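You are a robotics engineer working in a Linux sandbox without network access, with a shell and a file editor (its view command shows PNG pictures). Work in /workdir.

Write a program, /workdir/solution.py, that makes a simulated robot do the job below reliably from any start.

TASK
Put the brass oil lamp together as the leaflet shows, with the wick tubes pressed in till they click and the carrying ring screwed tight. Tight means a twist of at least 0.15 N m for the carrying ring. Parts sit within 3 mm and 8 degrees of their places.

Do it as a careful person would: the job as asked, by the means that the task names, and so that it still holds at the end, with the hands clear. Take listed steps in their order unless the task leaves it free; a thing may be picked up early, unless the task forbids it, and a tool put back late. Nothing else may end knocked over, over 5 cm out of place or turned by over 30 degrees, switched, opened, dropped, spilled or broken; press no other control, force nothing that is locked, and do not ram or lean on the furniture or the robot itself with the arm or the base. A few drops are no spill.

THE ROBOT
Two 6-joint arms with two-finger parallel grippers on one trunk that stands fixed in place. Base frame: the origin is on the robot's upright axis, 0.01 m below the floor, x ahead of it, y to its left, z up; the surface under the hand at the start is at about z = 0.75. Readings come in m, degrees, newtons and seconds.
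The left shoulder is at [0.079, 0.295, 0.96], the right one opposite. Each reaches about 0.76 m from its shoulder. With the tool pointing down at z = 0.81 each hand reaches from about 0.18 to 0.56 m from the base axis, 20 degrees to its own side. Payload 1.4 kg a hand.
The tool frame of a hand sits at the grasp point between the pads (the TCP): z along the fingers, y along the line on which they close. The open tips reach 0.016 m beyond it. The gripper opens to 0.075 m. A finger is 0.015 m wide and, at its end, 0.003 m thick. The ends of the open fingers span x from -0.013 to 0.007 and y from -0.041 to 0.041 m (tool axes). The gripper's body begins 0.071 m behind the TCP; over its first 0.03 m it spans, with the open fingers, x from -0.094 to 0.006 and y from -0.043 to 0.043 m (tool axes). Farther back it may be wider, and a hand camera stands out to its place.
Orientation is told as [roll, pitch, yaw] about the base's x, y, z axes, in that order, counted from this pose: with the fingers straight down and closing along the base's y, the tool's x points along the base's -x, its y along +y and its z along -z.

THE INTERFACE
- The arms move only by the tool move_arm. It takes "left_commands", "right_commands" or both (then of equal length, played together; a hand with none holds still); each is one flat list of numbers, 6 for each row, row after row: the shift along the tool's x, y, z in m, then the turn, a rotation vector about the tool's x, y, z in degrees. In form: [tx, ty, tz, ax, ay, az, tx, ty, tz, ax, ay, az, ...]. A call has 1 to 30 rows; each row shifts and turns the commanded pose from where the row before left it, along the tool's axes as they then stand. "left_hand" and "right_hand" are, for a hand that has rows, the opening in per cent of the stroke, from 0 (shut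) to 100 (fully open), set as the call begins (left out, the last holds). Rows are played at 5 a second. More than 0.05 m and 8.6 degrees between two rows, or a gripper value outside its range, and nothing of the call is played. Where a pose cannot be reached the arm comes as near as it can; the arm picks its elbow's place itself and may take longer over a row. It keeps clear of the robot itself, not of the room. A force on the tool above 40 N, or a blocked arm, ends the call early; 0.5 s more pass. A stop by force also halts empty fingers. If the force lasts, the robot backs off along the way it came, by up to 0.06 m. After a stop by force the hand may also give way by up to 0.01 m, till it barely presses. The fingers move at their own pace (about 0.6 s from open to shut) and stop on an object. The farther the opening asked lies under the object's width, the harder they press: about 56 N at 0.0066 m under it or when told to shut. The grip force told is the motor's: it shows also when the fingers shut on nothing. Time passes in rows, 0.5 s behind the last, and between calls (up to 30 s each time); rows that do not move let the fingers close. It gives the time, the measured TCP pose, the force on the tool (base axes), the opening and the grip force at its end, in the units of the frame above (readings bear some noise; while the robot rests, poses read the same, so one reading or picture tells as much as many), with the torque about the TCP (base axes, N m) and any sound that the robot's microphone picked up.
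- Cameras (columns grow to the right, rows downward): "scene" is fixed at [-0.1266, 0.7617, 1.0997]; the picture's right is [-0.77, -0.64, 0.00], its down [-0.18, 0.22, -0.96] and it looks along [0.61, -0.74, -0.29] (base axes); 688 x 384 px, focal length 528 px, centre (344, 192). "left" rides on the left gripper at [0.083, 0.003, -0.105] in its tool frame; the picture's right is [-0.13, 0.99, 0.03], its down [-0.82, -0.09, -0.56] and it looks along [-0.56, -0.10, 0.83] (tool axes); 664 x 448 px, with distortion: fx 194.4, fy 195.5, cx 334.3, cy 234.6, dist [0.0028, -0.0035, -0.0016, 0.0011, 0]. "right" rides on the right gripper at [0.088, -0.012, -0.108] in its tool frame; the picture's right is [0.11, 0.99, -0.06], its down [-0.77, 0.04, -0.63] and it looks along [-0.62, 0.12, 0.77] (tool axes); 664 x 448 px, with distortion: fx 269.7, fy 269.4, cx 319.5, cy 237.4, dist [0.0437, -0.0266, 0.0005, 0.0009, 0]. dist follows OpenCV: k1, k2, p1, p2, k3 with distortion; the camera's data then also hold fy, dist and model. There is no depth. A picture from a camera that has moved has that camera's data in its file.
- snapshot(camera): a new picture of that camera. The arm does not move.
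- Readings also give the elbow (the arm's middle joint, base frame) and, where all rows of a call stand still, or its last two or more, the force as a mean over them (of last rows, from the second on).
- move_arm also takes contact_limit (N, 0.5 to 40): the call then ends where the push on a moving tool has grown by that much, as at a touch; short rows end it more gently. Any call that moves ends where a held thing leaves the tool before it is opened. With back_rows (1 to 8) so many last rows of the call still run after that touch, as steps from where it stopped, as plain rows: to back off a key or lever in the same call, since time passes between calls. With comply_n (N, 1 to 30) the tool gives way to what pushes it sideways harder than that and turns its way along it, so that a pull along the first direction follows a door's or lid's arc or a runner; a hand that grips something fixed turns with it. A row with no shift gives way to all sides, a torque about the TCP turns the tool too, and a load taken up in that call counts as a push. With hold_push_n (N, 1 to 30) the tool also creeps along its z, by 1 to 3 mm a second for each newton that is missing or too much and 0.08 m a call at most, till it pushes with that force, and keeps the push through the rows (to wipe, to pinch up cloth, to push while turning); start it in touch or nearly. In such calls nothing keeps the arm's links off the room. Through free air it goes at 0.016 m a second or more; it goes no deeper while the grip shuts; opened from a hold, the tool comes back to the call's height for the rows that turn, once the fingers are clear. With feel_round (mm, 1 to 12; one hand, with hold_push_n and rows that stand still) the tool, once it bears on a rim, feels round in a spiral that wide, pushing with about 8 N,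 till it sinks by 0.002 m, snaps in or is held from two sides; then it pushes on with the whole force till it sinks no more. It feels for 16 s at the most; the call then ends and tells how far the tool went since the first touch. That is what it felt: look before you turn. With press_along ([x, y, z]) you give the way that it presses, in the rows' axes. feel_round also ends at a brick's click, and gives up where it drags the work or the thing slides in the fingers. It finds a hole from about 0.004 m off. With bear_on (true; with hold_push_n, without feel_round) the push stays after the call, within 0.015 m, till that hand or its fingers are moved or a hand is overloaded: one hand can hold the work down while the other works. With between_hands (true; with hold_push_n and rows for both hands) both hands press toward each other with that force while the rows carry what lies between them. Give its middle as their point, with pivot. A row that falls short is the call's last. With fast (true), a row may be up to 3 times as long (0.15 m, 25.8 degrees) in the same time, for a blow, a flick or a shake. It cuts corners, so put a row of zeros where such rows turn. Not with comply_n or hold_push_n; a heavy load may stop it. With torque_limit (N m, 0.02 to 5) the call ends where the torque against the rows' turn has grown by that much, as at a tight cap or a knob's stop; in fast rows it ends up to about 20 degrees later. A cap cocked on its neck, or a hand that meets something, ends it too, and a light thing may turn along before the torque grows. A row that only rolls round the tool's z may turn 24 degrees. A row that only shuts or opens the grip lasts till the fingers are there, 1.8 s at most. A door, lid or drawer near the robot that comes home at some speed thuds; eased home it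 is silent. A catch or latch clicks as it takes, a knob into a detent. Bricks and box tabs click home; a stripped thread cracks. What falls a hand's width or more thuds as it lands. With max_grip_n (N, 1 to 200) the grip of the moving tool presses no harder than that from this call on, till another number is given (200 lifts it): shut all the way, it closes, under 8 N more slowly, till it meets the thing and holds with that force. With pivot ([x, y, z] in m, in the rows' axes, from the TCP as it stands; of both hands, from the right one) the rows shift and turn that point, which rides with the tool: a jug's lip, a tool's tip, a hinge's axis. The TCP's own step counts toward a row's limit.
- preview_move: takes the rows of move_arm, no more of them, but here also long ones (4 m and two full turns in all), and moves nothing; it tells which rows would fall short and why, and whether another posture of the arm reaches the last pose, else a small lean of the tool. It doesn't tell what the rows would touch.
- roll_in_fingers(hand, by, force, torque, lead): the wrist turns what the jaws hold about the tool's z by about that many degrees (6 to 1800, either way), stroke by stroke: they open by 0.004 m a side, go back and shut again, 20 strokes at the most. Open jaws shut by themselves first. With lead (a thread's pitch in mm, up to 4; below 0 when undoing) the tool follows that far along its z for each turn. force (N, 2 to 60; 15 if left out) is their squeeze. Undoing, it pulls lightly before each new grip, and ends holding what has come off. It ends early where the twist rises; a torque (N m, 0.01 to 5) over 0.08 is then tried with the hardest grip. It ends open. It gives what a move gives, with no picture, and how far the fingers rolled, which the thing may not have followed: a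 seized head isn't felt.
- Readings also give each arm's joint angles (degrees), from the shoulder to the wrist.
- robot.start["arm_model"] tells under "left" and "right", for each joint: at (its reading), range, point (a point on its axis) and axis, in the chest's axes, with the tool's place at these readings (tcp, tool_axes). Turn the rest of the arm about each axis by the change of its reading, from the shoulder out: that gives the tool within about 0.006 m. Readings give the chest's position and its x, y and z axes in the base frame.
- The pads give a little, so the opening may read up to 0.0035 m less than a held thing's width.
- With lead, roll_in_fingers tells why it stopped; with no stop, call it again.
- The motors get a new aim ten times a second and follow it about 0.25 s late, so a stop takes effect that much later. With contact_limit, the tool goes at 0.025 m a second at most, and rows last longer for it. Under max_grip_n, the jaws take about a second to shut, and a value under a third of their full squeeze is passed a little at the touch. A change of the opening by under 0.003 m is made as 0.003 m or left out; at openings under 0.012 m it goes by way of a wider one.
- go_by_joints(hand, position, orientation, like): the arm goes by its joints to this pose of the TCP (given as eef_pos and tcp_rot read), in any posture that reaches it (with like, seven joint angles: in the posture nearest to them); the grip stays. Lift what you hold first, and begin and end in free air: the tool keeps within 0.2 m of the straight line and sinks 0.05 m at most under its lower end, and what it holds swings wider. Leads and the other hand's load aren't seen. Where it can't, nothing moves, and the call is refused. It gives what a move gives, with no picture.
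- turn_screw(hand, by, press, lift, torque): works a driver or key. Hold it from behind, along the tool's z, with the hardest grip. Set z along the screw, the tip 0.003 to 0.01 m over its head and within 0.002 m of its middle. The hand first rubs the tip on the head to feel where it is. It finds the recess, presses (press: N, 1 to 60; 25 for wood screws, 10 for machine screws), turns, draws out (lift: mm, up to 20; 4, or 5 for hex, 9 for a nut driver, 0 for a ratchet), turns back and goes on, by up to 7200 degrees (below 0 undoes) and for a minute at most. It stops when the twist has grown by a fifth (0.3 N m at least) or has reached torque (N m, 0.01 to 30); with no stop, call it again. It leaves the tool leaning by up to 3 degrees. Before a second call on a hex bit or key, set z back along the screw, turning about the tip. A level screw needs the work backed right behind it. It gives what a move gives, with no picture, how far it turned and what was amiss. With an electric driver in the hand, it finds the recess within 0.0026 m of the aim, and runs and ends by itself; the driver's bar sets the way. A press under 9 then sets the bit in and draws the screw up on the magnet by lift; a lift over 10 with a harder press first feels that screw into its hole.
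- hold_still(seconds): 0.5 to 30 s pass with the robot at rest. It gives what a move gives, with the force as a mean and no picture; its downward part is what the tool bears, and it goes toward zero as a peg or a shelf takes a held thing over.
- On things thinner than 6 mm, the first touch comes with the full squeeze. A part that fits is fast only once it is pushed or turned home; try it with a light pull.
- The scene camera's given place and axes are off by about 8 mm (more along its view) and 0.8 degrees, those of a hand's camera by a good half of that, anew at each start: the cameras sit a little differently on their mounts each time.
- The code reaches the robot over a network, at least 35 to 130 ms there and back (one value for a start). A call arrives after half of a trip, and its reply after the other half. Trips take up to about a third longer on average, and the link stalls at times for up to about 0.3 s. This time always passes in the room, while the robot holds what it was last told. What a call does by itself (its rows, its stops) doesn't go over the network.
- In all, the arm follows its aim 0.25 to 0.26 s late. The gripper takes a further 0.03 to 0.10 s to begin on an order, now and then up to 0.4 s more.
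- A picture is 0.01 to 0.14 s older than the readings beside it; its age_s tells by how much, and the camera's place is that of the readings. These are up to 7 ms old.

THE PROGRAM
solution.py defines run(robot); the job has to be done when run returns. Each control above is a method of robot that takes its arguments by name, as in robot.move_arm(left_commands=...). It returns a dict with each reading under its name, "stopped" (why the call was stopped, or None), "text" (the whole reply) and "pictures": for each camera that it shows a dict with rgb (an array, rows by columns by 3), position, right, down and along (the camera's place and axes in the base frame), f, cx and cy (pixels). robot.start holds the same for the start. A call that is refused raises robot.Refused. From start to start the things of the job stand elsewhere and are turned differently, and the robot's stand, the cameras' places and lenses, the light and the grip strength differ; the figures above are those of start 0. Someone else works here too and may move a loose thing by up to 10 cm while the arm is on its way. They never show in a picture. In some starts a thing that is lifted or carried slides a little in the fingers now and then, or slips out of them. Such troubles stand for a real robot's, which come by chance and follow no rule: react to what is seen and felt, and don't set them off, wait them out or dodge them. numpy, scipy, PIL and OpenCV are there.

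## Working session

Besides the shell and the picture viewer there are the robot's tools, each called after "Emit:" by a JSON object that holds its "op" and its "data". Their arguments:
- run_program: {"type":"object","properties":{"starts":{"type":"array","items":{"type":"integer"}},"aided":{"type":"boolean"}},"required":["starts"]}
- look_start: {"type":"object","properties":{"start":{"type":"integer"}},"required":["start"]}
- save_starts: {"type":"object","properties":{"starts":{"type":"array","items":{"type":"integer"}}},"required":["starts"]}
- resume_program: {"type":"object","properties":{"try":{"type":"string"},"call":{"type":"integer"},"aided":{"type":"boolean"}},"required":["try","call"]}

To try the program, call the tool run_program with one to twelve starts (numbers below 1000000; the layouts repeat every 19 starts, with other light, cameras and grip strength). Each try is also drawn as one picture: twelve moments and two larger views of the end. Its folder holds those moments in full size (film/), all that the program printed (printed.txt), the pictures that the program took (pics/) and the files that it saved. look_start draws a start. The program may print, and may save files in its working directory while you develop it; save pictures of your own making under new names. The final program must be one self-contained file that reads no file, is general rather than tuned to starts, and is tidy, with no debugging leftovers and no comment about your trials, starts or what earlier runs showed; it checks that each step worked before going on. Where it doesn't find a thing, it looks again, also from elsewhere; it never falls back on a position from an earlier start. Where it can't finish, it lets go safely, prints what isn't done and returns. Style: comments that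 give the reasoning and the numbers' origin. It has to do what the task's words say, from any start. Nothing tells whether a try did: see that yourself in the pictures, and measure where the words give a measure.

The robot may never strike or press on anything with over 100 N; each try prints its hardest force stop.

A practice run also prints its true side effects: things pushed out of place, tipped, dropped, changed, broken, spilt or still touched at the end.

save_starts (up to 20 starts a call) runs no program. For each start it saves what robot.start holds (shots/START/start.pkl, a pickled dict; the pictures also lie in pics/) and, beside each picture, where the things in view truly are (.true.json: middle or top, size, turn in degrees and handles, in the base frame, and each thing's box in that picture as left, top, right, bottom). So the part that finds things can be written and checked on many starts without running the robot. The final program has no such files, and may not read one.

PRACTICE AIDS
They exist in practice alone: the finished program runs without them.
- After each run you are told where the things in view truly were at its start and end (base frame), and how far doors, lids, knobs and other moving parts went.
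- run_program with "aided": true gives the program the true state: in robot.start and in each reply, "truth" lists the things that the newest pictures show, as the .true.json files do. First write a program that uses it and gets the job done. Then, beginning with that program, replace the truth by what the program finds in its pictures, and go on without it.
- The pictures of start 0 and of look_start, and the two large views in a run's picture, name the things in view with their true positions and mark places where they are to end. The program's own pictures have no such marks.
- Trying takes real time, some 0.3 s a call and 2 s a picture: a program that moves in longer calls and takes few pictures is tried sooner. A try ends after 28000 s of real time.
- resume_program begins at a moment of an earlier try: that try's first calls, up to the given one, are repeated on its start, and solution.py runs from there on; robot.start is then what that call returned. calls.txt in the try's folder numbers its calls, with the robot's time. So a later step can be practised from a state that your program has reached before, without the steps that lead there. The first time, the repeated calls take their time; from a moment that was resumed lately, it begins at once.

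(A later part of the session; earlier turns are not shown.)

```bash
cd /workdir && cat src/70_handling.py src/65_grips.py
```

```text
# ---------------------------------------------------------------- handling

class Handling(Stock):
    """Takes parts up and sets them down."""

    def plan(self, thing, site):
        grips = []
        for arm in [site.arm] if site.arm else self.arms:
            if norm(thing.middle[:2] - arm.root[:2]) < 0.74 + thing.shape.radius:
                here, there = self.space(arm, alone=True), self.space(arm, [thing], alone=True)
                here.floor = min(thing.lowest, self.table.z + 0.003)
                grips.append(best_grip(thing, site, here, there))
        grip = min(filter(None, grips), key=lambda grip: grip.cost, default=None)
        log('plan', thing.kind, thing.middle.round(3), grip and (grip.arm.name, round(float(grip.cost), 2), grip.hold.spot, round(deg(np.arctan2(-grip.tool[2, 0], -grip.tool[2, 2]))), site.goals[grip.goal][:3, 3].round(3)))
        return grip

    def within_reach(self, thing, extra):
        """Whether a hand could well take a part if these other things stood on the table too."""
        hold = HOLDS[thing.kind][0]
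        for arm in self.arms:
            space = self.space(arm, alone=True, extra=extra)
            space.floor = min(thing.lowest, self.table.z + 0.003)
            if picking(space, thing, hold, *grips_on(thing, hold)).min(initial=np.inf) < 7:
                return True
        return False

    def reach(self, arm, tool, opening=None):
        self.travel(arm, arm.joints_for(tool), opening)

    def in_dish(self, thing):
        return thing.kind == "cap" and thing.lowest > self.table.z + 0.001 and any(
            part.kind == "dish" and norm((part.middle - thing.middle)[:2]) < 0.05 for part in self.parts)

    def refit(self, thing, views):
        """Corrects a loose part's pose. If the last view does not bear it out, it is sought anew."""
        if self.in_dish(thing):
            return
        before, lying = thing.middle, abs(thing.T[2, 2]) < 0.9
        play = freedom(0.003, 0.002, 0.05 if lying else 0.005, 0.08 * (lying or thing.kind in FOLD))
        outlines = fit(views, [([thing], play)], self.parts)[0][0]
        log('refit', thing.kind, ((thing.middle - before) / MM).round(1), np.round([likeness([o]) for o in outlines], 2))
        show(views, [thing])
        if likeness(outlines) < 0.25 or len(outlines[-1].support) > 15 and likeness(outlines[-1:]) < 0.15:
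            self.lose(thing)
            raise Failed(f"the {thing.kind} is no longer where it was")

    def examine(self, thing):
        views = self.close_ups(thing.middle, 0.155 + 1.3 * min(thing.shape.radius, 0.07), 2, thing)
        self.refit(thing, views)
        return views

    def arrive(self, arm, tool, depth):
        """Brings the open fingers round something, to within about a millimetre."""
        for _ in range(3):
            arm.glide(tool)
            arm.trim(Z * depth, apply(tool, Z * depth), MM, 1.2 * MM, 4)
            miss = apply(arm.tool, Z * depth) - apply(tool, Z * depth)
            log('  arrived', (miss / MM).round(1))
            if norm(miss) < 2.2 * MM:
                return
            arm.glide(tool @ pose(-0.025 * Z))
        raise Failed("the fingers do not get to their place")

    def take(self, thing, grip, views):
        arm, hold = grip.arm, grip.hold
        self.park(self.rig.other(arm))
        self.reach(arm, thing.T @ grip.tool @ pose(-0.04 * Z), opening_for(hold))
        view = self.look(arm)
        if self.part("foot") in self.doubted:
            raise Failed("the foot is not where it was")
        self.refit(thing, views + [view])
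        self.arrive(arm, thing.T @ grip.tool, hold.depth * MM)
        arm.close(hold.squeeze)
        log('  closed', arm.opening, (step_between(thing.T @ grip.tool, arm.tool) / MM).round(1))
        if abs(arm.opening / MM - hold.width * thing.scale) > 4:
            raise Failed(f"the fingers missed the {thing.kind}")
        thing.in_hand, thing.home, arm.held = squeezed(thing, hold, inv(thing.T) @ arm.tool), thing.T, thing
        if thing.kind != "foot":
            self.lift(arm, 0.04)

    def lift(self, arm, height):
        """Goes up; at the end of its reach the arm has to draw in as well."""
        inward = -heading(azimuth(arm.tool[:3, 3] - arm.root))
        goals = [shifted(arm.tool, height * (Z + share * inward)) for share in (0, 0.3, 0.8)]
        goal = next((goal for goal in goals if arm.line(goal) is not None), goals[0])
        arm.glide(goal)
        if arm.held:
            arm.weigh(goal)

    def release(self, arm, back=0.04):
        arm.held = None
        arm.follow([arm.q], 1, opening=arm.opening + LET_GO)
        arm.glide(arm.tool @ pose(-back * Z), rest=0)

    def room(self, without):
        """For each cell of the table, how far it is from anything that stands there, or from the edge."""
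        free = (self.table.heights == 0) & (self.table.margin > 0)
        for part in self.parts:
            if part not in without:
                free[self.table.cell(part.surface)] = False
        return ndimage.distance_transform_edt(free) * self.table.CELL

    def handy(self, thing, site=None):
        """Poses on free table from which an arm can well take a part on to its site: at a middling
        distance, and turned to the arm as it will be there, or lying with its top away from it."""
        tilt = np.arccos(thing.T[2, 2])
        rest = min(rad(RESTS.get(thing.kind, [0])), key=lambda rest: abs(rest - tilt))
        T = pose(R=rot(unit(swing(Z, thing.T[:3, 2])) * (rest - tilt)) @ thing.T[:3, :3]) @ pose(-thing.shape.middle)
        height = self.table.z - apply(T, thing.shape.corners)[:, 2].min()
        spots = grid(np.arange(0.25, 0.6, 0.025), np.arange(-0.55, 0.56, 0.025), [height], compass(24))
        goals = pose(spots[:, :3]) @ spin(Z, spots[:, 3]) @ T
        outline = apply(goals, picked(thinned(thing.shape.surface, 0.012), 40))
        lane = cKDTree(self.lane[:, :2]).query(self.table.spots)[0].reshape(self.table.heights.shape)
        room = np.minimum(self.room([thing]), lane - 0.09)[self.table.cell(outline)].min(1)
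        goals, spots, room = goals[room > 0.015], spots[room > 0.015, :3], room[room > 0.015]
        costs = []
        for arm in self.arms:
            line, askew = (spots - arm.root)[:, :2], 0
            if rest % np.pi:
                askew = wrap(azimuth(goals[:, :3, 2]) - azimuth(line))
            elif site and thing.kind in FOLD:
                goal = site.goals[np.argmin(site.costs)]
                wanted = azimuth(goal[:3, 0]) - azimuth(goal[:3, 3] - arm.root)
                askew = wrap(azimuth(goals[:, :3, 0]) - azimuth(line) - wanted, 2 * np.pi / FOLD[thing.kind])
            costs.append(((norm(line, axis=1) - (0.33 if rest % np.pi else 0.42)) / 0.07) ** 2 + (askew / 0.8) ** 2)
        crowded = (np.maximum(0, 0.05 - room) / 0.02) ** 2 + (np.maximum(0, 0.33 - spots[:, 0]) / 0.05) ** 2
        way = norm(spots - thing.middle, axis=1)
        return Site(goals, np.min(costs, 0) + crowded + way / 0.25 + 2 * (way < 0.04), 0)

    def set_down(self, arm, goal):
        thing = arm.held
        above = shifted(goal, 0.02 * Z) @ inv(thing.in_hand)
        self.reach(arm, above)
        arm.weigh(above)
        arm.glide(shifted(above, -0.0215 * Z), 0.006)
        thing.T = shifted(goal, (thing.middle - apply(goal, thing.shape.middle)) * (1, 1, 0))
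        self.release(arm)

    def slide(self, arm, goal):
        """The foot weighs more than a hand may bear, so it stays on the table. Friction leaves it
        short of the hand's aim; the second stroke aims as much beyond the goal."""
        foot = arm.held
        tool = goal @ inv(foot.in_hand)
        arm.glide(tool, 0.006)
        log('  slid', (step_between(goal, foot.T) / MM).round(), arm.force)
        arm.glide(shifted(tool, (tool - arm.tool)[:3, 3] * (1, 1, 0)), 0.006)
        log('  slid', (step_between(goal, foot.T) / MM).round(), arm.force)
        foot.T = shifted(goal, (arm.tool - tool)[:3, 3] * (1, 1, 0))
        self.release(arm)

    def move(self, thing, site, views):
        """Puts a part elsewhere on the table."""
        grip = self.plan(thing, site)
        if not grip:
            raise Failed(f"there is no way to get hold of the {thing.kind}")
        self.take(thing, grip, views)
        (self.slide if thing.kind == "foot" else self.set_down)(grip.arm, site.goals[grip.goal])

    def fetch(self, kind, site):
        """Takes up a part of this kind with a grip that suits the site, if need be after laying it
        better. Returns the arm that holds it."""
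        things = [part for part in self.loose() if part.kind == kind]
        if not things:
            raise Failed(f"no {kind} is to be found")
        grips = [self.plan(thing, site) for thing in things] if len(things) > 1 else [None]
        thing = things[np.argmin([grip.cost if grip else np.inf for grip in grips])]
        for bearable in (7, 12, np.inf, np.inf):
            views = self.examine(thing)
            grip = self.plan(thing, site)
            if grip and grip.cost < bearable:
                self.take(thing, grip, views)
                return grip.arm
            self.move(thing, self.handy(thing, site), views)
        raise Failed(f"there is no way to bring the {kind} to its place")
# ------------------------------------------------------------------- grips

ROUND, FLAT, ENDS = np.array([(1, 1, 0), (0, 1, 0), (0, 0, 1)])   # the axes of a part along which fingers can close

# A place to hold a part by: its middle and width (mm), the kind of faces, how far beyond the TCP it
# is to lie (mm), the best lean of the fingers from the part's axis, the squeeze (N), a cost, and
# how far toward the fingers' slanted edge it is to lie (mm).
Hold = namedtuple("Hold", "spot width faces depth lean squeeze cost aside", defaults=[0, 0])
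HOLDS = {
    "foot": [Hold((0, 0, 105), 7.7, ROUND, 0, 66, 56)],
    "baluster": [Hold((0, 0, 43), 27, ROUND, 8, 60, 30), Hold((0, 0, 43), 26, ROUND, 13, 60, 30, 3),
                 Hold((0, 0, 19), 34, ROUND, 10, 60, 30, 2)],
    "dish": [Hold((0, 0, 15), 20.8, ROUND, 11, 48, 30), Hold((0, 0, 17), 20.8, ROUND, 13, 48, 30, 3)],
    "ball": [Hold((0, 0, 11), 27.8, ROUND, 10, 44, 25), Hold((0, 0, 14), 27.8, ROUND, 14, 44, 25, 3)],
    "font": [Hold((0, 0, 22), 56, ROUND, 8, 35, 40)],
    "tube": [Hold((0, 0, 15.5), 15.5, ROUND, 12, 76, 30), Hold((0, 0, 16), 32, ENDS, 12, 90, 15, 6)],
    "cap": [Hold((0, 0, 9), 15, ROUND, 12, 25, 15), Hold((0, 0, 11), 15, ROUND, 14, 25, 15, 3)],
    "lid": [Hold((0, 0, 17), 17.6, ROUND, 11, 30, 25), Hold((0, 0, 19), 17.6, ROUND, 13, 30, 25, 3)],
    "arm": [Hold((0, 0, 35), 19.6, ROUND, 9, 30, 40), Hold((0, 0, 40), 19.6, ROUND, 14, 20, 40, 2.5),
            Hold((ARM_END, 0, 10), 14, FLAT, 11, 45, 56, 8), Hold((-ARM_END, 0, 10), 14, FLAT, 11, 45, 56, 8)],
    "ring": [Hold((0, 0, 35), 6.4, FLAT, 4, 20, 25, 0, 6)],
    "shield": [Hold((0, 0, 50), 2.2, FLAT, 2, 25, 25, 0, 4)],
}

# Where a part is to go: its possible poses with their costs, and how far above them it is when it
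# begins to go in. mouth is the height on the part of what goes in first, rod that of the rod's top.
# arm, if given, is the only one that will do.
Site = namedtuple("Site", "goals costs rise mouth rod arm", defaults=[0.0, 0.0, None])
# One way to do it: the tool's pose in the part's frame, and the number of the goal.
Grip = namedtuple("Grip", "arm hold tool goal cost")

LET_GO = 0.011   # how much the fingers open to let a part go


def opening_for(hold):
    return min(STROKE, (hold.width + 16) * MM)


def grips_on(thing, hold):
    """Poses of the tool in a part's frame, and what speaks against each."""
    along = azimuth(thing.T[:3, 0 if abs(thing.T[2, 2]) > 0.9 else 2])
    toward, lean, roll = grid(along + compass(24), rad(np.arange(-32, 81, 4)), rad([0, -30, 30, -90, 90])).T
    tools = inv(thing.T) @ hand_pose(thing.at(*hold.spot), toward, lean, roll) @ pose(MM * (X * hold.aside - Z * hold.depth))
    askew = np.arccos(np.clip(norm(tools[:, :3, 1] * hold.faces, axis=1), 0, 1))
    lean = np.arctan2(-tools[:, 2, 0], -tools[:, 2, 2])
    costs = hold.cost + askew / 0.08 + np.minimum(3, ((lean - rad(hold.lean)) / 0.35) ** 2)
    return tools[askew < 0.55], costs[askew < 0.55]


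def squeezed(thing, hold, tool):
    """A part's pose in the hand, once the fingers have centred it and turned its faces to theirs."""
    T = inv(tool)
    spot = apply(T, np.multiply(hold.spot, MM * thing.scale))
    return shifted(turned(T, swing(T[:3, :3] @ unit(tool[:3, 1] * hold.faces), Y), spot), -spot[1] * Y)


def comfort(space, tools, costs, opening, approach, count):
    """Adds to costs that of bringing the tool to each pose from the like one in approach; inf where
    it cannot be. Only so many of the most promising are looked at."""
    arm, total = space.arm, np.full(len(tools), np.inf)
    T = np.stack([tools, (3 * tools + approach) / 4, approach], 1)
    q = arm.inverse(T) - arm.errors[0]
    rough = np.where(arm.leeway(q).min(1) > -0.15, costs + strain(arm, q).max(1), np.inf)
    order = np.argsort(rough)[:min(count, np.isfinite(rough).sum())]
    for some in np.array_split(order, len(order) // 40 + 1):
        q = arm.joints_for(T[some], 3)
        within = arm.leeway(q).min(1) > 0.03
        some, q = some[within], q[within]
        gaps = space.clearance(q, opening, 0.008)
        tight = ((0.008 - gaps) / 0.006).mean(1) + np.where(gaps.min(1) < 0.5 * MM, np.inf, 0)
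        total[some] = costs[some] + tight + strain(arm, q).max(1) + 0.5 * np.cos(q[:, 0, 4]) ** 2
    return total


def picking(space, thing, hold, tools, costs):
    return comfort(space, thing.T @ tools, costs, opening_for(hold), thing.T @ tools @ pose(-0.04 * Z), 400)


def headroom(in_hand):
    """How far the rod can come through a held part before it nears the palm."""
    return PALM.first_hit(in_hand[:3, 3], apply(in_hand, [Z]), 0.007)[0]


def placing(space, site, width, in_hand):
    """The cost of bringing a held part to each goal of a site."""
    drop = max(0, site.rod - headroom(in_hand))
    tools = site.goals @ inv(in_hand)
    costs = site.costs + (drop / 0.02) ** 2 + np.zeros(len(tools))
    if site.rise:   # the hand's own camera should see the part go in
        eyes, mouths = apply(tools, space.arm.mount[:3, 3]), apply(site.goals, Z * site.mouth)
        sight = mouths + Z * site.rise + np.linspace(0.15, 0.9, 15)[:, None, None] * (eyes - mouths)
        costs += 2.5 * (space.distance(sight, 0.01).min(0) < 0.006)
    return comfort(space, shifted(tools, Z * drop), costs, width + LET_GO,
                   shifted(tools, Z * (site.rise + 0.022)), 80)


def best_grip(thing, site, here, there):
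    """The cheapest grip for one arm, given its room at the part's place and at the site; or None."""
    best = Grip(None, None, None, None, np.inf)
    for hold in HOLDS[thing.kind]:
        if hold.cost < best.cost and (hold.cost < 5 or site.rise == 0):   # makeshift holds are for the table only
            tools, costs = grips_on(thing, hold)
            if thing.kind == "ring" and site.rise:   # at this lean the wrist stands over it, and can turn it
                costs[np.abs(tools[:, 2, 0] + np.sin(rad(hold.lean))) > 0.1] = np.inf
            costs = picking(here, thing, hold, tools, costs)
            tried = set()
            for k in itertools.takewhile(lambda k: costs[k] < best.cost and len(tried) < 80, np.argsort(costs)):
                in_hand = squeezed(thing, hold, tools[k])
                way = tuple(np.round(in_hand[:3, [0, 2] if thing.kind in FOLD else 2].ravel() * 16))
                if way not in tried:
                    tried.add(way)
                    total = costs[k] + placing(there, site, hold.width * MM, in_hand)
                    if total.min() < best.cost:
                        best = Grip(here.arm, hold, tools[k], np.argmin(total), total.min())
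    return best if best.arm else None
```

```bash
cd /workdir && cat src/40_arm.py src/45_space.py src/60_bench.py
```

```text
# ------------------------------------------------------------------ motion

class Arm(Kinematics):
    """One arm and its hand. Poses are true ones, joint angles are as read.

    A joint is a soft spring with dry friction: it slides only while its aim leads it by
    more than its lag, and sticks otherwise. So joints that are to move get that lead,
    and the others are aimed at where they stand, which leaves them still."""

    STIFFNESS = np.array([80, 80, 80, 10, 10, 10.0])                 # N m / rad
    LAG = np.array([.0075, .005, 0, .011, .0135, .0133])             # rad, unloaded
    LAG_BY_LOAD = np.array([0, .00235, .00325, .006, .010, 0])       # rad / N m
    SAG_BY_LOAD = np.array([0, -.0007, 0, 0, -.014, 0])              # rad / N m
    # Steps finer than a stick-slip jump are made by taps of one row. A tap moves a joint
    # by TAP_GAIN of what it has beyond the lag and TAP_FLOOR.
    TAP_FLOOR = np.array([.010, .016, .012, .011, .007, .006])
    TAP_GAIN = np.array([.4, .75, 1.0, .42, .4, .4])

    def __init__(self, name, rig):
        super().__init__(name, rig.robot.start)
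        self.rig = rig
        self.slack = np.zeros(6)
        self.tap_floor = np.array([self.TAP_FLOOR] * 2)
        self.aim = self.held = None
        self.read(rig.robot.start)

    def read(self, reply):
        self.q = self.read_joints(reply)
        self.opening = reply[self.name + "_opening"]
        self.force = np.array(reply[self.name + "_ft_force"])
        self.twist = reply[self.name + "_torque"][2]
        if self.held:
            self.held.T = self.tool @ self.held.in_hand

    @property
    def tool(self):
        return self.true_pose(self.q, self.slack)

    def friction(self, q):
        """The middle of each joint's sticking band (as a lead of the aim), and its half width."""
        torque, load = self.gravity(q), self.held.mass * self.load_per_kg(q) if self.held else 0
        return self.SAG_BY_LOAD * torque - load / self.STIFFNESS, self.LAG + self.LAG_BY_LOAD * np.abs(torque + load)

    def load_per_kg(self, q):
        return -9.81 * self.jacobian(q, apply(self.held.in_hand, self.held.shape.middle))[2]

    def weigh(self, goal):
        """Corrects the held part's mass by how far the joints have sagged from where they were sent."""
        sag = self.load_per_kg(self.q) / self.STIFFNESS
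        self.held.mass += sag @ (self.q - self.joints_for(goal)) / (sag @ sag + (0.003 / (0.3 * self.held.mass)) ** 2)

    def anchor(self):
        """Rows add up and their roundings with them; this sets the aim anew, to where the arm is."""
        aim = self.forward(self.q + self.friction(self.q)[0])
        angles = Rotation.from_matrix(aim[:3, :3] @ DOWN).as_euler("xyz", degrees=True)
        try:
            self.rig.call("go_by_joints", hand=self.name, position=aim[:3, 3].tolist(), orientation=angles.tolist())
            self.aim = aim
        except self.rig.robot.Refused:   # the old aim holds; after a stop, that is the measured pose
            self.aim = self.forward(self.q) if self.aim is None else self.aim

    def play(self, aims, opening=None, **options):
        """Aims the joints at these angles, one row each. Tells whether a torque limit cut it short."""
        if self.aim is None:
            self.anchor()
        rows = []
        for q in aims:
            start, end = self.aim, self.forward(np.clip(q, self.low + 0.005, self.high - 0.005))
            step = step_between(start, end)
            count = int(max(norm(step[:3]) / 0.049, norm(step[3:]) / rad(8.5))) + 1
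            for k in range(count):
                row = inv(self.aim) @ nudged(start, step * (k + 1) / count)
                rows.append(np.r_[row[:3, 3].round(4), deg(rotvec(row[:3, :3])).round(2)])
                self.aim = self.aim @ pose(rows[-1][:3], rot(rad(rows[-1][3:])))
        if opening is not None:
            options[self.name + "_hand"] = float(np.clip(100 * opening / STROKE, 0, 100))
        for part in np.array_split(rows, -(-len(rows) // 30)):
            reply = self.rig.call("move_arm", **{self.name + "_commands": part.ravel().tolist()}, **options)
            if reply["stopped"] or "out of reach" in reply["text"]:
                self.aim, why = None, reply["stopped"] or "out of reach"
                if "torque grew" in why:
                    return True
                raise Failed(f"the {self.name} arm was stopped: {why}")
        return False

    def follow(self, path, rest=1, **options):
        """Takes the joints along a path, one row for each of its points."""
        path = np.vstack([self.q, path])
        moves = np.ptp(path, axis=0) > 0.003   # less than that is under the least jump
        way, aims = np.zeros(6), []
        for before, q in zip(path, path[1:]):
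            way = np.where(np.abs(q - before) > 1e-5, np.sign(q - before), way) * moves
            self.slack = np.clip(self.slack + (q - before) * moves / self.errors[3], -1, 1)
            middle, lag = self.friction(q)
            aims.append(np.where(moves, q, self.q) + middle + way * lag)
        return self.play(aims + aims[-1:] * rest, **options)

    def close(self, squeeze, opening=0.0):
        """Closes the fingers, and waits till they stand."""
        for _ in range(5):
            before = self.opening
            self.follow([self.q], 2, opening=opening, max_grip_n=squeeze)
            if before - self.opening < MM:
                return

    def sweep(self, start, goal):
        """The path that is straight in the joints, in rows of 0.045 m and 8 degrees at most."""
        marks = [self.forward(start + (goal - start) * t) for t in np.linspace(0, 1, 5)]
        steps = np.array([step_between(a, b) for a, b in zip(marks, marks[1:])])
        count = int(4 * max(norm(steps[:, :3], axis=1).max() / 0.045, norm(steps[:, 3:], axis=1).max() / rad(8))) + 1
        shares = np.cumsum(np.r_[0.5, np.ones(count - 1), 0.5, 0.2])
        return start + np.outer(shares / shares[-1], goal - start)

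    def line(self, goal, pace=0.012):
        """The joints' path for a straight move at about pace (m a row); None if out of reach."""
        start = self.true_pose(self.q)
        step = step_between(start, goal)
        count = int(max(norm(step[:3]), 0.2 * norm(step[3:])) / pace) + 2
        path = self.joints_for(nudged(start, np.outer(1 - np.linspace(1, 0, count + 1)[1:] ** 1.4, step)))
        return path if self.leeway(path).min() > rad(1) else None

    def glide(self, goal, pace=0.012, **options):
        path = self.line(goal, pace)
        if path is None:
            raise Failed(f"a straight move is out of the {self.name} arm's reach")
        return self.follow(path, **options)

    def tap(self, steps):
        """Moves joints by a few thousandths of a radian, and learns how hard to tap them."""
        before, way = self.q, np.sign(steps)
        middle, lag = self.friction(before)
        at = (np.int32(way > 0), np.arange(6))
        wide = np.abs(steps) > 0.014
        rest = before + middle + wide * (steps + way * lag)
        extra = np.abs(steps) / self.TAP_GAIN
        self.play([before + middle, np.where(wide, rest, rest + way * (lag + self.tap_floor[at] + extra)), rest])
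        moved = (self.q - before) * way
        lesson = np.where(moved < 4e-4, np.minimum(extra, 0.004), 0.35 * (extra - moved / self.TAP_GAIN))
        self.tap_floor[at] = np.clip(self.tap_floor[at] + lesson * np.abs(way) * ~wide,
                                     self.TAP_FLOOR - 0.02, self.TAP_FLOOR + 0.03)
        self.slack = np.clip(self.slack + way * np.maximum(moved, 0) / self.errors[3], -1, 1)

    def push(self, point, force):
        """Presses with a force (N) at a point of the tool that already bears on something, and eases
        off. Each joint is led by just what its spring needs, so the push has no sideways part."""
        torque = self.jacobian(self.q + self.errors[0], point)[:3].T @ force
        middle, lag = self.friction(self.q)
        lead = torque / self.STIFFNESS + lag * np.tanh(torque / 2)
        self.play(self.q + middle + np.outer(np.r_[np.linspace(0.1, 1, 8), 1, 1, 1, np.linspace(0.8, 0, 5)], lead))

    def trim(self, point, goal, across, along=0.0015, tries=10):
        """Brings a point of the tool to a goal, within a level and an upright tolerance.

        The wrist's joints have the shortest levers and do the level part, the shoulder
        the upright one. Tells whether it got there."""
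        self.tap_floor += 0.5 * (self.TAP_FLOOR - self.tap_floor)   # the lessons hold nearby only
        for attempt in range(tries + 1):
            miss = goal - apply(self.tool, point)
            if norm(miss[:2]) <= across and abs(miss[2]) <= along:
                return True
            J = self.jacobian(self.q + self.errors[0], point)[:3]
            steps = np.zeros(6)
            steps[3:5] = np.linalg.solve(J[:2, 3:5].T @ J[:2, 3:5] + 0.02 ** 2 * np.eye(2), J[:2, 3:5].T @ miss[:2])
            if abs(miss[2] - J[2] @ steps) > 0.8 * along:
                steps[[1, 3, 4]] = np.linalg.solve(J[:, [1, 3, 4]], miss)
            steps[np.abs(steps) * norm(J, axis=0) < 0.5 * min(across, along)] = 0
            if attempt == tries or not steps.any():
                return False
            self.tap(steps * min(1, 0.06 / np.abs(steps).max()))


class Rig:
    """The robot: both arms, their cameras and the microphone."""

    def __init__(self, robot):
        self.robot = robot
        self.arms = [Arm(name, self) for name in ("left", "right")]
        self.landmarks = None
        self.heard = set()

    def call(self, control, **arguments):
        reply = getattr(self.robot, control)(**arguments)
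        for arm in self.arms:
            arm.read(reply)
        self.heard.update(re.findall("[a-z]+", str(reply.get("heard") or "")))
        return reply

    def other(self, arm):
        return self.arms[arm is self.arms[0]]

    def look(self, arm):
        picture = self.robot.snapshot(camera=arm.name)["pictures"][arm.name]
        view = View(picture, arm, arm.q, arm.slack, arm.opening)
        if self.landmarks:
            other = self.other(arm)
            view.hiders = hand_solids(other.tool, other.opening) + [(CAMERA, other.tool), (STAND, np.eye(4))]
            self.landmarks.locate(view)
            view.classify()
        return view
# ---------------------------------------------------------------- planning

class Space:
    """The room that one arm has, with its present load, among points and over the table."""

    ROOMY = 0.025   # kept in travel: a moving arm cuts corners by up to 15 mm

    def __init__(self, arm, points, floor, load, other_posture):
        self.arm, self.floor = arm, floor
        self.tree = cKDTree(points, balanced_tree=False)
        self.load = np.zeros((0, 4)) if load is None else np.c_[load, np.full(len(load), MM)]
        other = arm.rig.other(arm)
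        centres, radii = other.balls(other_posture, hand_balls(other.opening))
        shell = unit(np.delete(grid(*[(-1, 0, 1)] * 3), 13, 0))
        self.other = cKDTree((centres[:, None] + radii[:, None, None] * shell).reshape(-1, 3))

    def distance(self, points, limit):
        return np.minimum(self.tree.query(points, distance_upper_bound=limit)[0],
                          self.other.query(points, distance_upper_bound=limit + 0.01)[0] - 0.01)

    def clearance(self, q, opening=None, enough=ROOMY):
        """The least gap at each of these postures; gaps over enough are not told apart. In travel,
        height counts for a third, which keeps the hand over any part that is not yet known."""
        hand = np.vstack([hand_balls(self.arm.opening if opening is None else opening), self.load])
        centres, radii = self.arm.balls(q, hand)
        gaps = np.empty(centres.shape[:-1])
        for kind in (radii < 0.008, radii >= 0.008):
            gaps[..., kind] = self.distance(centres[..., kind, :], radii[kind].max() + enough)
        height = (centres[..., 2] - radii - self.floor) / (3 if enough == self.ROOMY else 1)
        return np.minimum(np.minimum(gaps - radii, height).min(-1), enough)

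    def passable(self, start, goal, opening):
        """Whether a sweep is free. Where an end is tight, the gap has to grow away from it."""
        count = 2 * len(self.arm.sweep(start, goal)) + 1
        shares = (1 - np.cos(np.linspace(0, np.pi, count))) / 2
        path = start + np.outer(shares, goal - start)
        if self.clearance(path[count // 6::count // 3], opening, 0.002).min() <= 0:
            return False
        gaps, way = self.clearance(path, opening), 0.015 * (count - 5) * shares
        wanted = np.minimum(gaps[0] + 0.12 * way, gaps[-1] + 0.12 * way[::-1])
        return np.all(gaps >= np.minimum(0.8 * self.ROOMY, wanted - 0.2 * np.abs(wanted)))

    def route(self, goal, opening=None):
        """The postures through which to sweep to a goal, by way of raised ones; None if blocked."""
        start = self.arm.q
        lifts = [(0, -a, b, a - b - c, 0, 0) for a, b, c in
                 ((.12, 0, 0), (.25, -.05, 0), (.3, .3, 0), (.4, -.2, .3), (.7, .3, .1), (.7, -.1, .5), (0, -.4, .3))]
        nodes = np.array([start + share * (goal - start) + lift for share in (0, 0.5, 1) for lift in lifts])
        nodes = np.clip(nodes, np.maximum(self.arm.low + 0.03, [-9, -0.6, -9, -9, -9, -9]), self.arm.high - 0.03)
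        nodes = np.vstack([start, goal, nodes[self.clearance(nodes, opening) >= 0.8 * self.ROOMY], PARK])
        lengths = norm((nodes[:, None] - nodes) * JOINT_COST, axis=2) + 0.05
        free = set()
        for _ in range(60):
            total, before = sparse.csgraph.dijkstra(lengths, indices=0, return_predecessors=True)
            if np.isinf(total[1]):
                break
            chain = [1]
            while chain[0]:
                chain.insert(0, before[chain[0]])
            for a, b in zip(chain, chain[1:]):
                if (a, b) not in free and not self.passable(nodes[a], nodes[b], opening):
                    lengths[a, b] = np.inf
                    break
                free.add((a, b))
            else:
                return nodes[chain]
        return None

    def travel(self, goal, opening=None):
        """Goes to a posture, setting the fingers on the way. Tells whether there was a way."""
        stops = self.route(goal, max(self.arm.opening, opening or 0))
        if stops is not None:
            self.arm.anchor()
            self.arm.follow(np.vstack([self.arm.sweep(a, b) for a, b in zip(stops, stops[1:])]), 2, opening=opening)
        return stops is not None
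# ------------------------------------------------------------------- bench

# Postures (degrees) that turn every joint widely while the camera sweeps the table from high up.
SURVEY = rad([(-22, -21, 106, 81, 73, 3), (-26, 35, 51, 65, 64, -72), (-11, 33, 54, 78, 95, -74),
              (29, 38, 51, 84, 123, -62), (41, 30, 50, 78, 89, -57), (15, 19, 84, 76, 124, -80),
              (-8, -9, 122, 14, 113, -93), (27, 7, 97, 62, 133, -46), (59, -1, 116, 23, 136, -60),
              (65, -25, 110, 81, 123, 52), (33, 31, 57, 71, 72, 88), (48, 19, 74, 83, 124, 92),
              (9, -3, 110, 24, 62, 96), (-2, -8, 119, 45, 48, 79), (-34, 21, 76, 83, 55, 37)])
SIGHT = unit([-0.36, 0, 0.93])   # in tool axes: the middle of what the fingers leave free of the picture


def strain(arm, q):
    """How much postures are to be avoided: near a joint's end, a straight elbow or a leaning back."""
    q = np.nan_to_num(q)
    spare = np.stack([arm.leeway(q) - 0.2, q[..., 2] - rad(50), q[..., 1] + rad(25)], -1)
    return (np.minimum(spare, 0) ** 2).sum(-1) / 0.2 ** 2


class Bench:
    """What is known of the table and the parts on it, and the looking that keeps it true."""

    def __init__(self, rig):
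        self.rig, self.arms = rig, rig.arms
        self.parts, self.lamp, self.doubted = [], [], []
        self.table, self.scale = None, 0.98

    def survey(self):
        views = []
        for arm in self.arms:
            arm.glide(shifted(arm.tool, Z * max(0.005, 1.01 - arm.tool[2, 3])), rest=0)
            arm.follow(arm.sweep(arm.q, PARK))
        for arm in self.arms:
            for q in [*SURVEY, PARK]:
                arm.follow(arm.sweep(arm.q, q), rest=3)
                views.append(self.rig.look(arm))
        self.rig.landmarks = Landmarks(views, True)
        return views

    def level(self, views):
        """Tilts the frame so that the parts that rest on the table are equally high."""
        bases = np.array([[*part.middle[:2], part.lowest] for part in self.parts if part.kind not in ("shield", "ring")])
        centre, weight = np.median(bases, 0), np.ones(len(bases))
        A, heights = np.c_[(bases - centre)[:, :2], weight], bases[:, 2] - centre[2]
        for width in (4, 3, 2, 1, 1):
            plane = np.linalg.solve(A.T * weight @ A + np.diag([0.01, 0.01, 0]), A.T * weight @ heights)
            weight = 1 / (1 + ((A @ plane - heights) / (width * MM)) ** 2) ** 2
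        log('level', deg(plane[:2]), ((A @ plane - heights) / MM).round(1))
        level = turned(np.eye(4), swing(unit(np.r_[-plane[:2], 1]), Z), centre)
        for arm in self.arms:
            arm.level = level @ arm.level
        for view in views:
            view.T = level @ view.T
        for part in self.parts:
            part.T = shifted(part.T, apply(level, part.T[:3, 3]) - part.T[:3, 3])
        self.rig.landmarks.points = apply(level, self.rig.landmarks.points)
        self.table.z = centre[2] + plane[2]

    def part(self, kind):
        for part in self.parts:
            if part.kind == kind:
                return part
        raise Failed(f"no {kind} is to be found")

    def loose(self):
        return [part for part in self.parts if part not in self.lamp + [arm.held for arm in self.arms]]

    def space(self, arm, without=(), alone=False, extra=()):
        points = [self.table.points, STAND.surface] + [p.surface for p in (*self.parts, *extra) if p not in (arm.held, *without)]
        load = thinned(apply(arm.held.in_hand, arm.held.shape.surface), 0.008) if arm.held else None
        return Space(arm, np.vstack(points), self.table.z, load, PARK if alone else self.rig.other(arm).q)

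    def travel(self, arm, q, opening=None):
        if not self.space(arm).travel(q, opening):
            raise Failed(f"no free way for the {arm.name} arm")

    def park(self, arm):
        if norm(arm.q - PARK) > 0.1:
            self.travel(arm, PARK)

    def viewpoints(self, arm, point, distance, views, hiders, slant):
        """Postures from which to look at a point: first those that add most to the other views
        and are no farther from straight above it than slant (degrees)."""
        toward, lean, roll, far = grid(compass(18), rad([-15, 0, 15, 30, 45, 60]), rad([-100, -50, 0, 50, 100]), (1, 1.2, 1.5)).T
        eye = arm.camera_mount()[:3, 3]
        T = hand_pose(point, toward, lean, roll) @ pose(-eye - np.outer(far * distance, SIGHT))
        T = T[arm.leeway(arm.inverse(T)) > -0.1]
        q, eyes = arm.joints_for(T, 3), apply(T, eye)

        def knowledge(places):
            rays = (places - point) / distance
            square = (rays ** 2).sum(-1)[..., None, None]
            return (np.eye(3) - rays[..., None] * rays[..., None, :] / square) / square
        known = sum((knowledge(view.place) for view in views), 0.03 * np.eye(3))
        cost = strain(arm, q) + 0.8 * norm((q - arm.q) * JOINT_COST, axis=1) - np.log(np.linalg.det(known + knowledge(eyes)))
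        cost += (np.maximum(0, deg(np.arccos(unit(eyes - point)[:, 2])) - slant) / 15) ** 2
        for view in views:
            cost += 2 * (unit(eyes - point) @ unit(view.place - point) > 0.9)
        for solid, U in hiders:
            cost += 3 * (solid.first_hit(apply(inv(U), point), apply(inv(U), eyes), 2 * MM) < 1)
        order = np.argsort(cost)
        return q[order[arm.leeway(q[order]) > 0.05]]

    def face(self, arm, point, distance, views, hiders, slant):
        """Brings a camera to the best viewpoint that it can get to; tells whether there was one."""
        space = self.space(arm)
        for batch in np.array_split(self.viewpoints(arm, point, distance, views, hiders, slant), 12):
            free = batch[space.clearance(batch, STROKE) > 0.018] if len(batch) else []
            if any(space.travel(q, STROKE) for q in free[:3]):
                return True
        return False

    def look(self, arm):
        """Takes a picture, and notes the parts in whose place it shows bare table."""
        view = self.rig.look(arm)
        bare = view.bare * ~view.own_hand(4)
        for part in self.loose() + self.lamp[:1]:
            pixels = view.project(part.core)
            share = np.mean(view.inside(pixels) * sample(bare, pixels)) / 255
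            if part.kind == "foot" and share > 0.1:
                self.trace(part, [view, self.rig.look(self.rig.other(arm))])
            elif share > 0.8 and norm(view.place - part.middle) < 0.45:
                log('doubted', part.kind, part.middle)
                self.doubted.append(part)
        return view

    def trace(self, foot, views):
        """Follows a foot that has been moved, at once, since its rod is in the arms' way."""
        shifts = grid(*[np.arange(-0.132, 0.133, 0.004)] * 2, [0])
        merit = sum(brassiness(view, foot.core + shifts[:, None]) for view in views) - 0.5 * norm(shifts, axis=1)
        shift = shifts[np.argmax(merit)]
        log('trace', shift, merit.max())
        if norm(shift) > 0.01:
            for part in self.lamp or [foot]:
                part.T = shifted(part.T, shift)
            self.doubted.append(foot)

    def close_ups(self, point, distance, count, subject=None, slant=48):
        """Views of a point from several sides, by the nearer of the empty hands."""
        arm, views = min(self.arms, key=lambda arm: (bool(arm.held), norm(arm.root - point))), []
        hiders = [(part.body, part.T) for part in self.parts if part is not subject] + [(STAND, np.eye(4))]
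        hiders = [(solid, T) for solid, T in hiders if solid.depth(apply(inv(T), point)) < -3 * MM]
        self.park(self.rig.other(arm))
        for _ in range(count):
            if self.face(arm, point, distance, views, hiders, slant):
                views.append(self.look(arm))
        if len(views) < 2:
            raise Failed("no room to look from")
        return views
```

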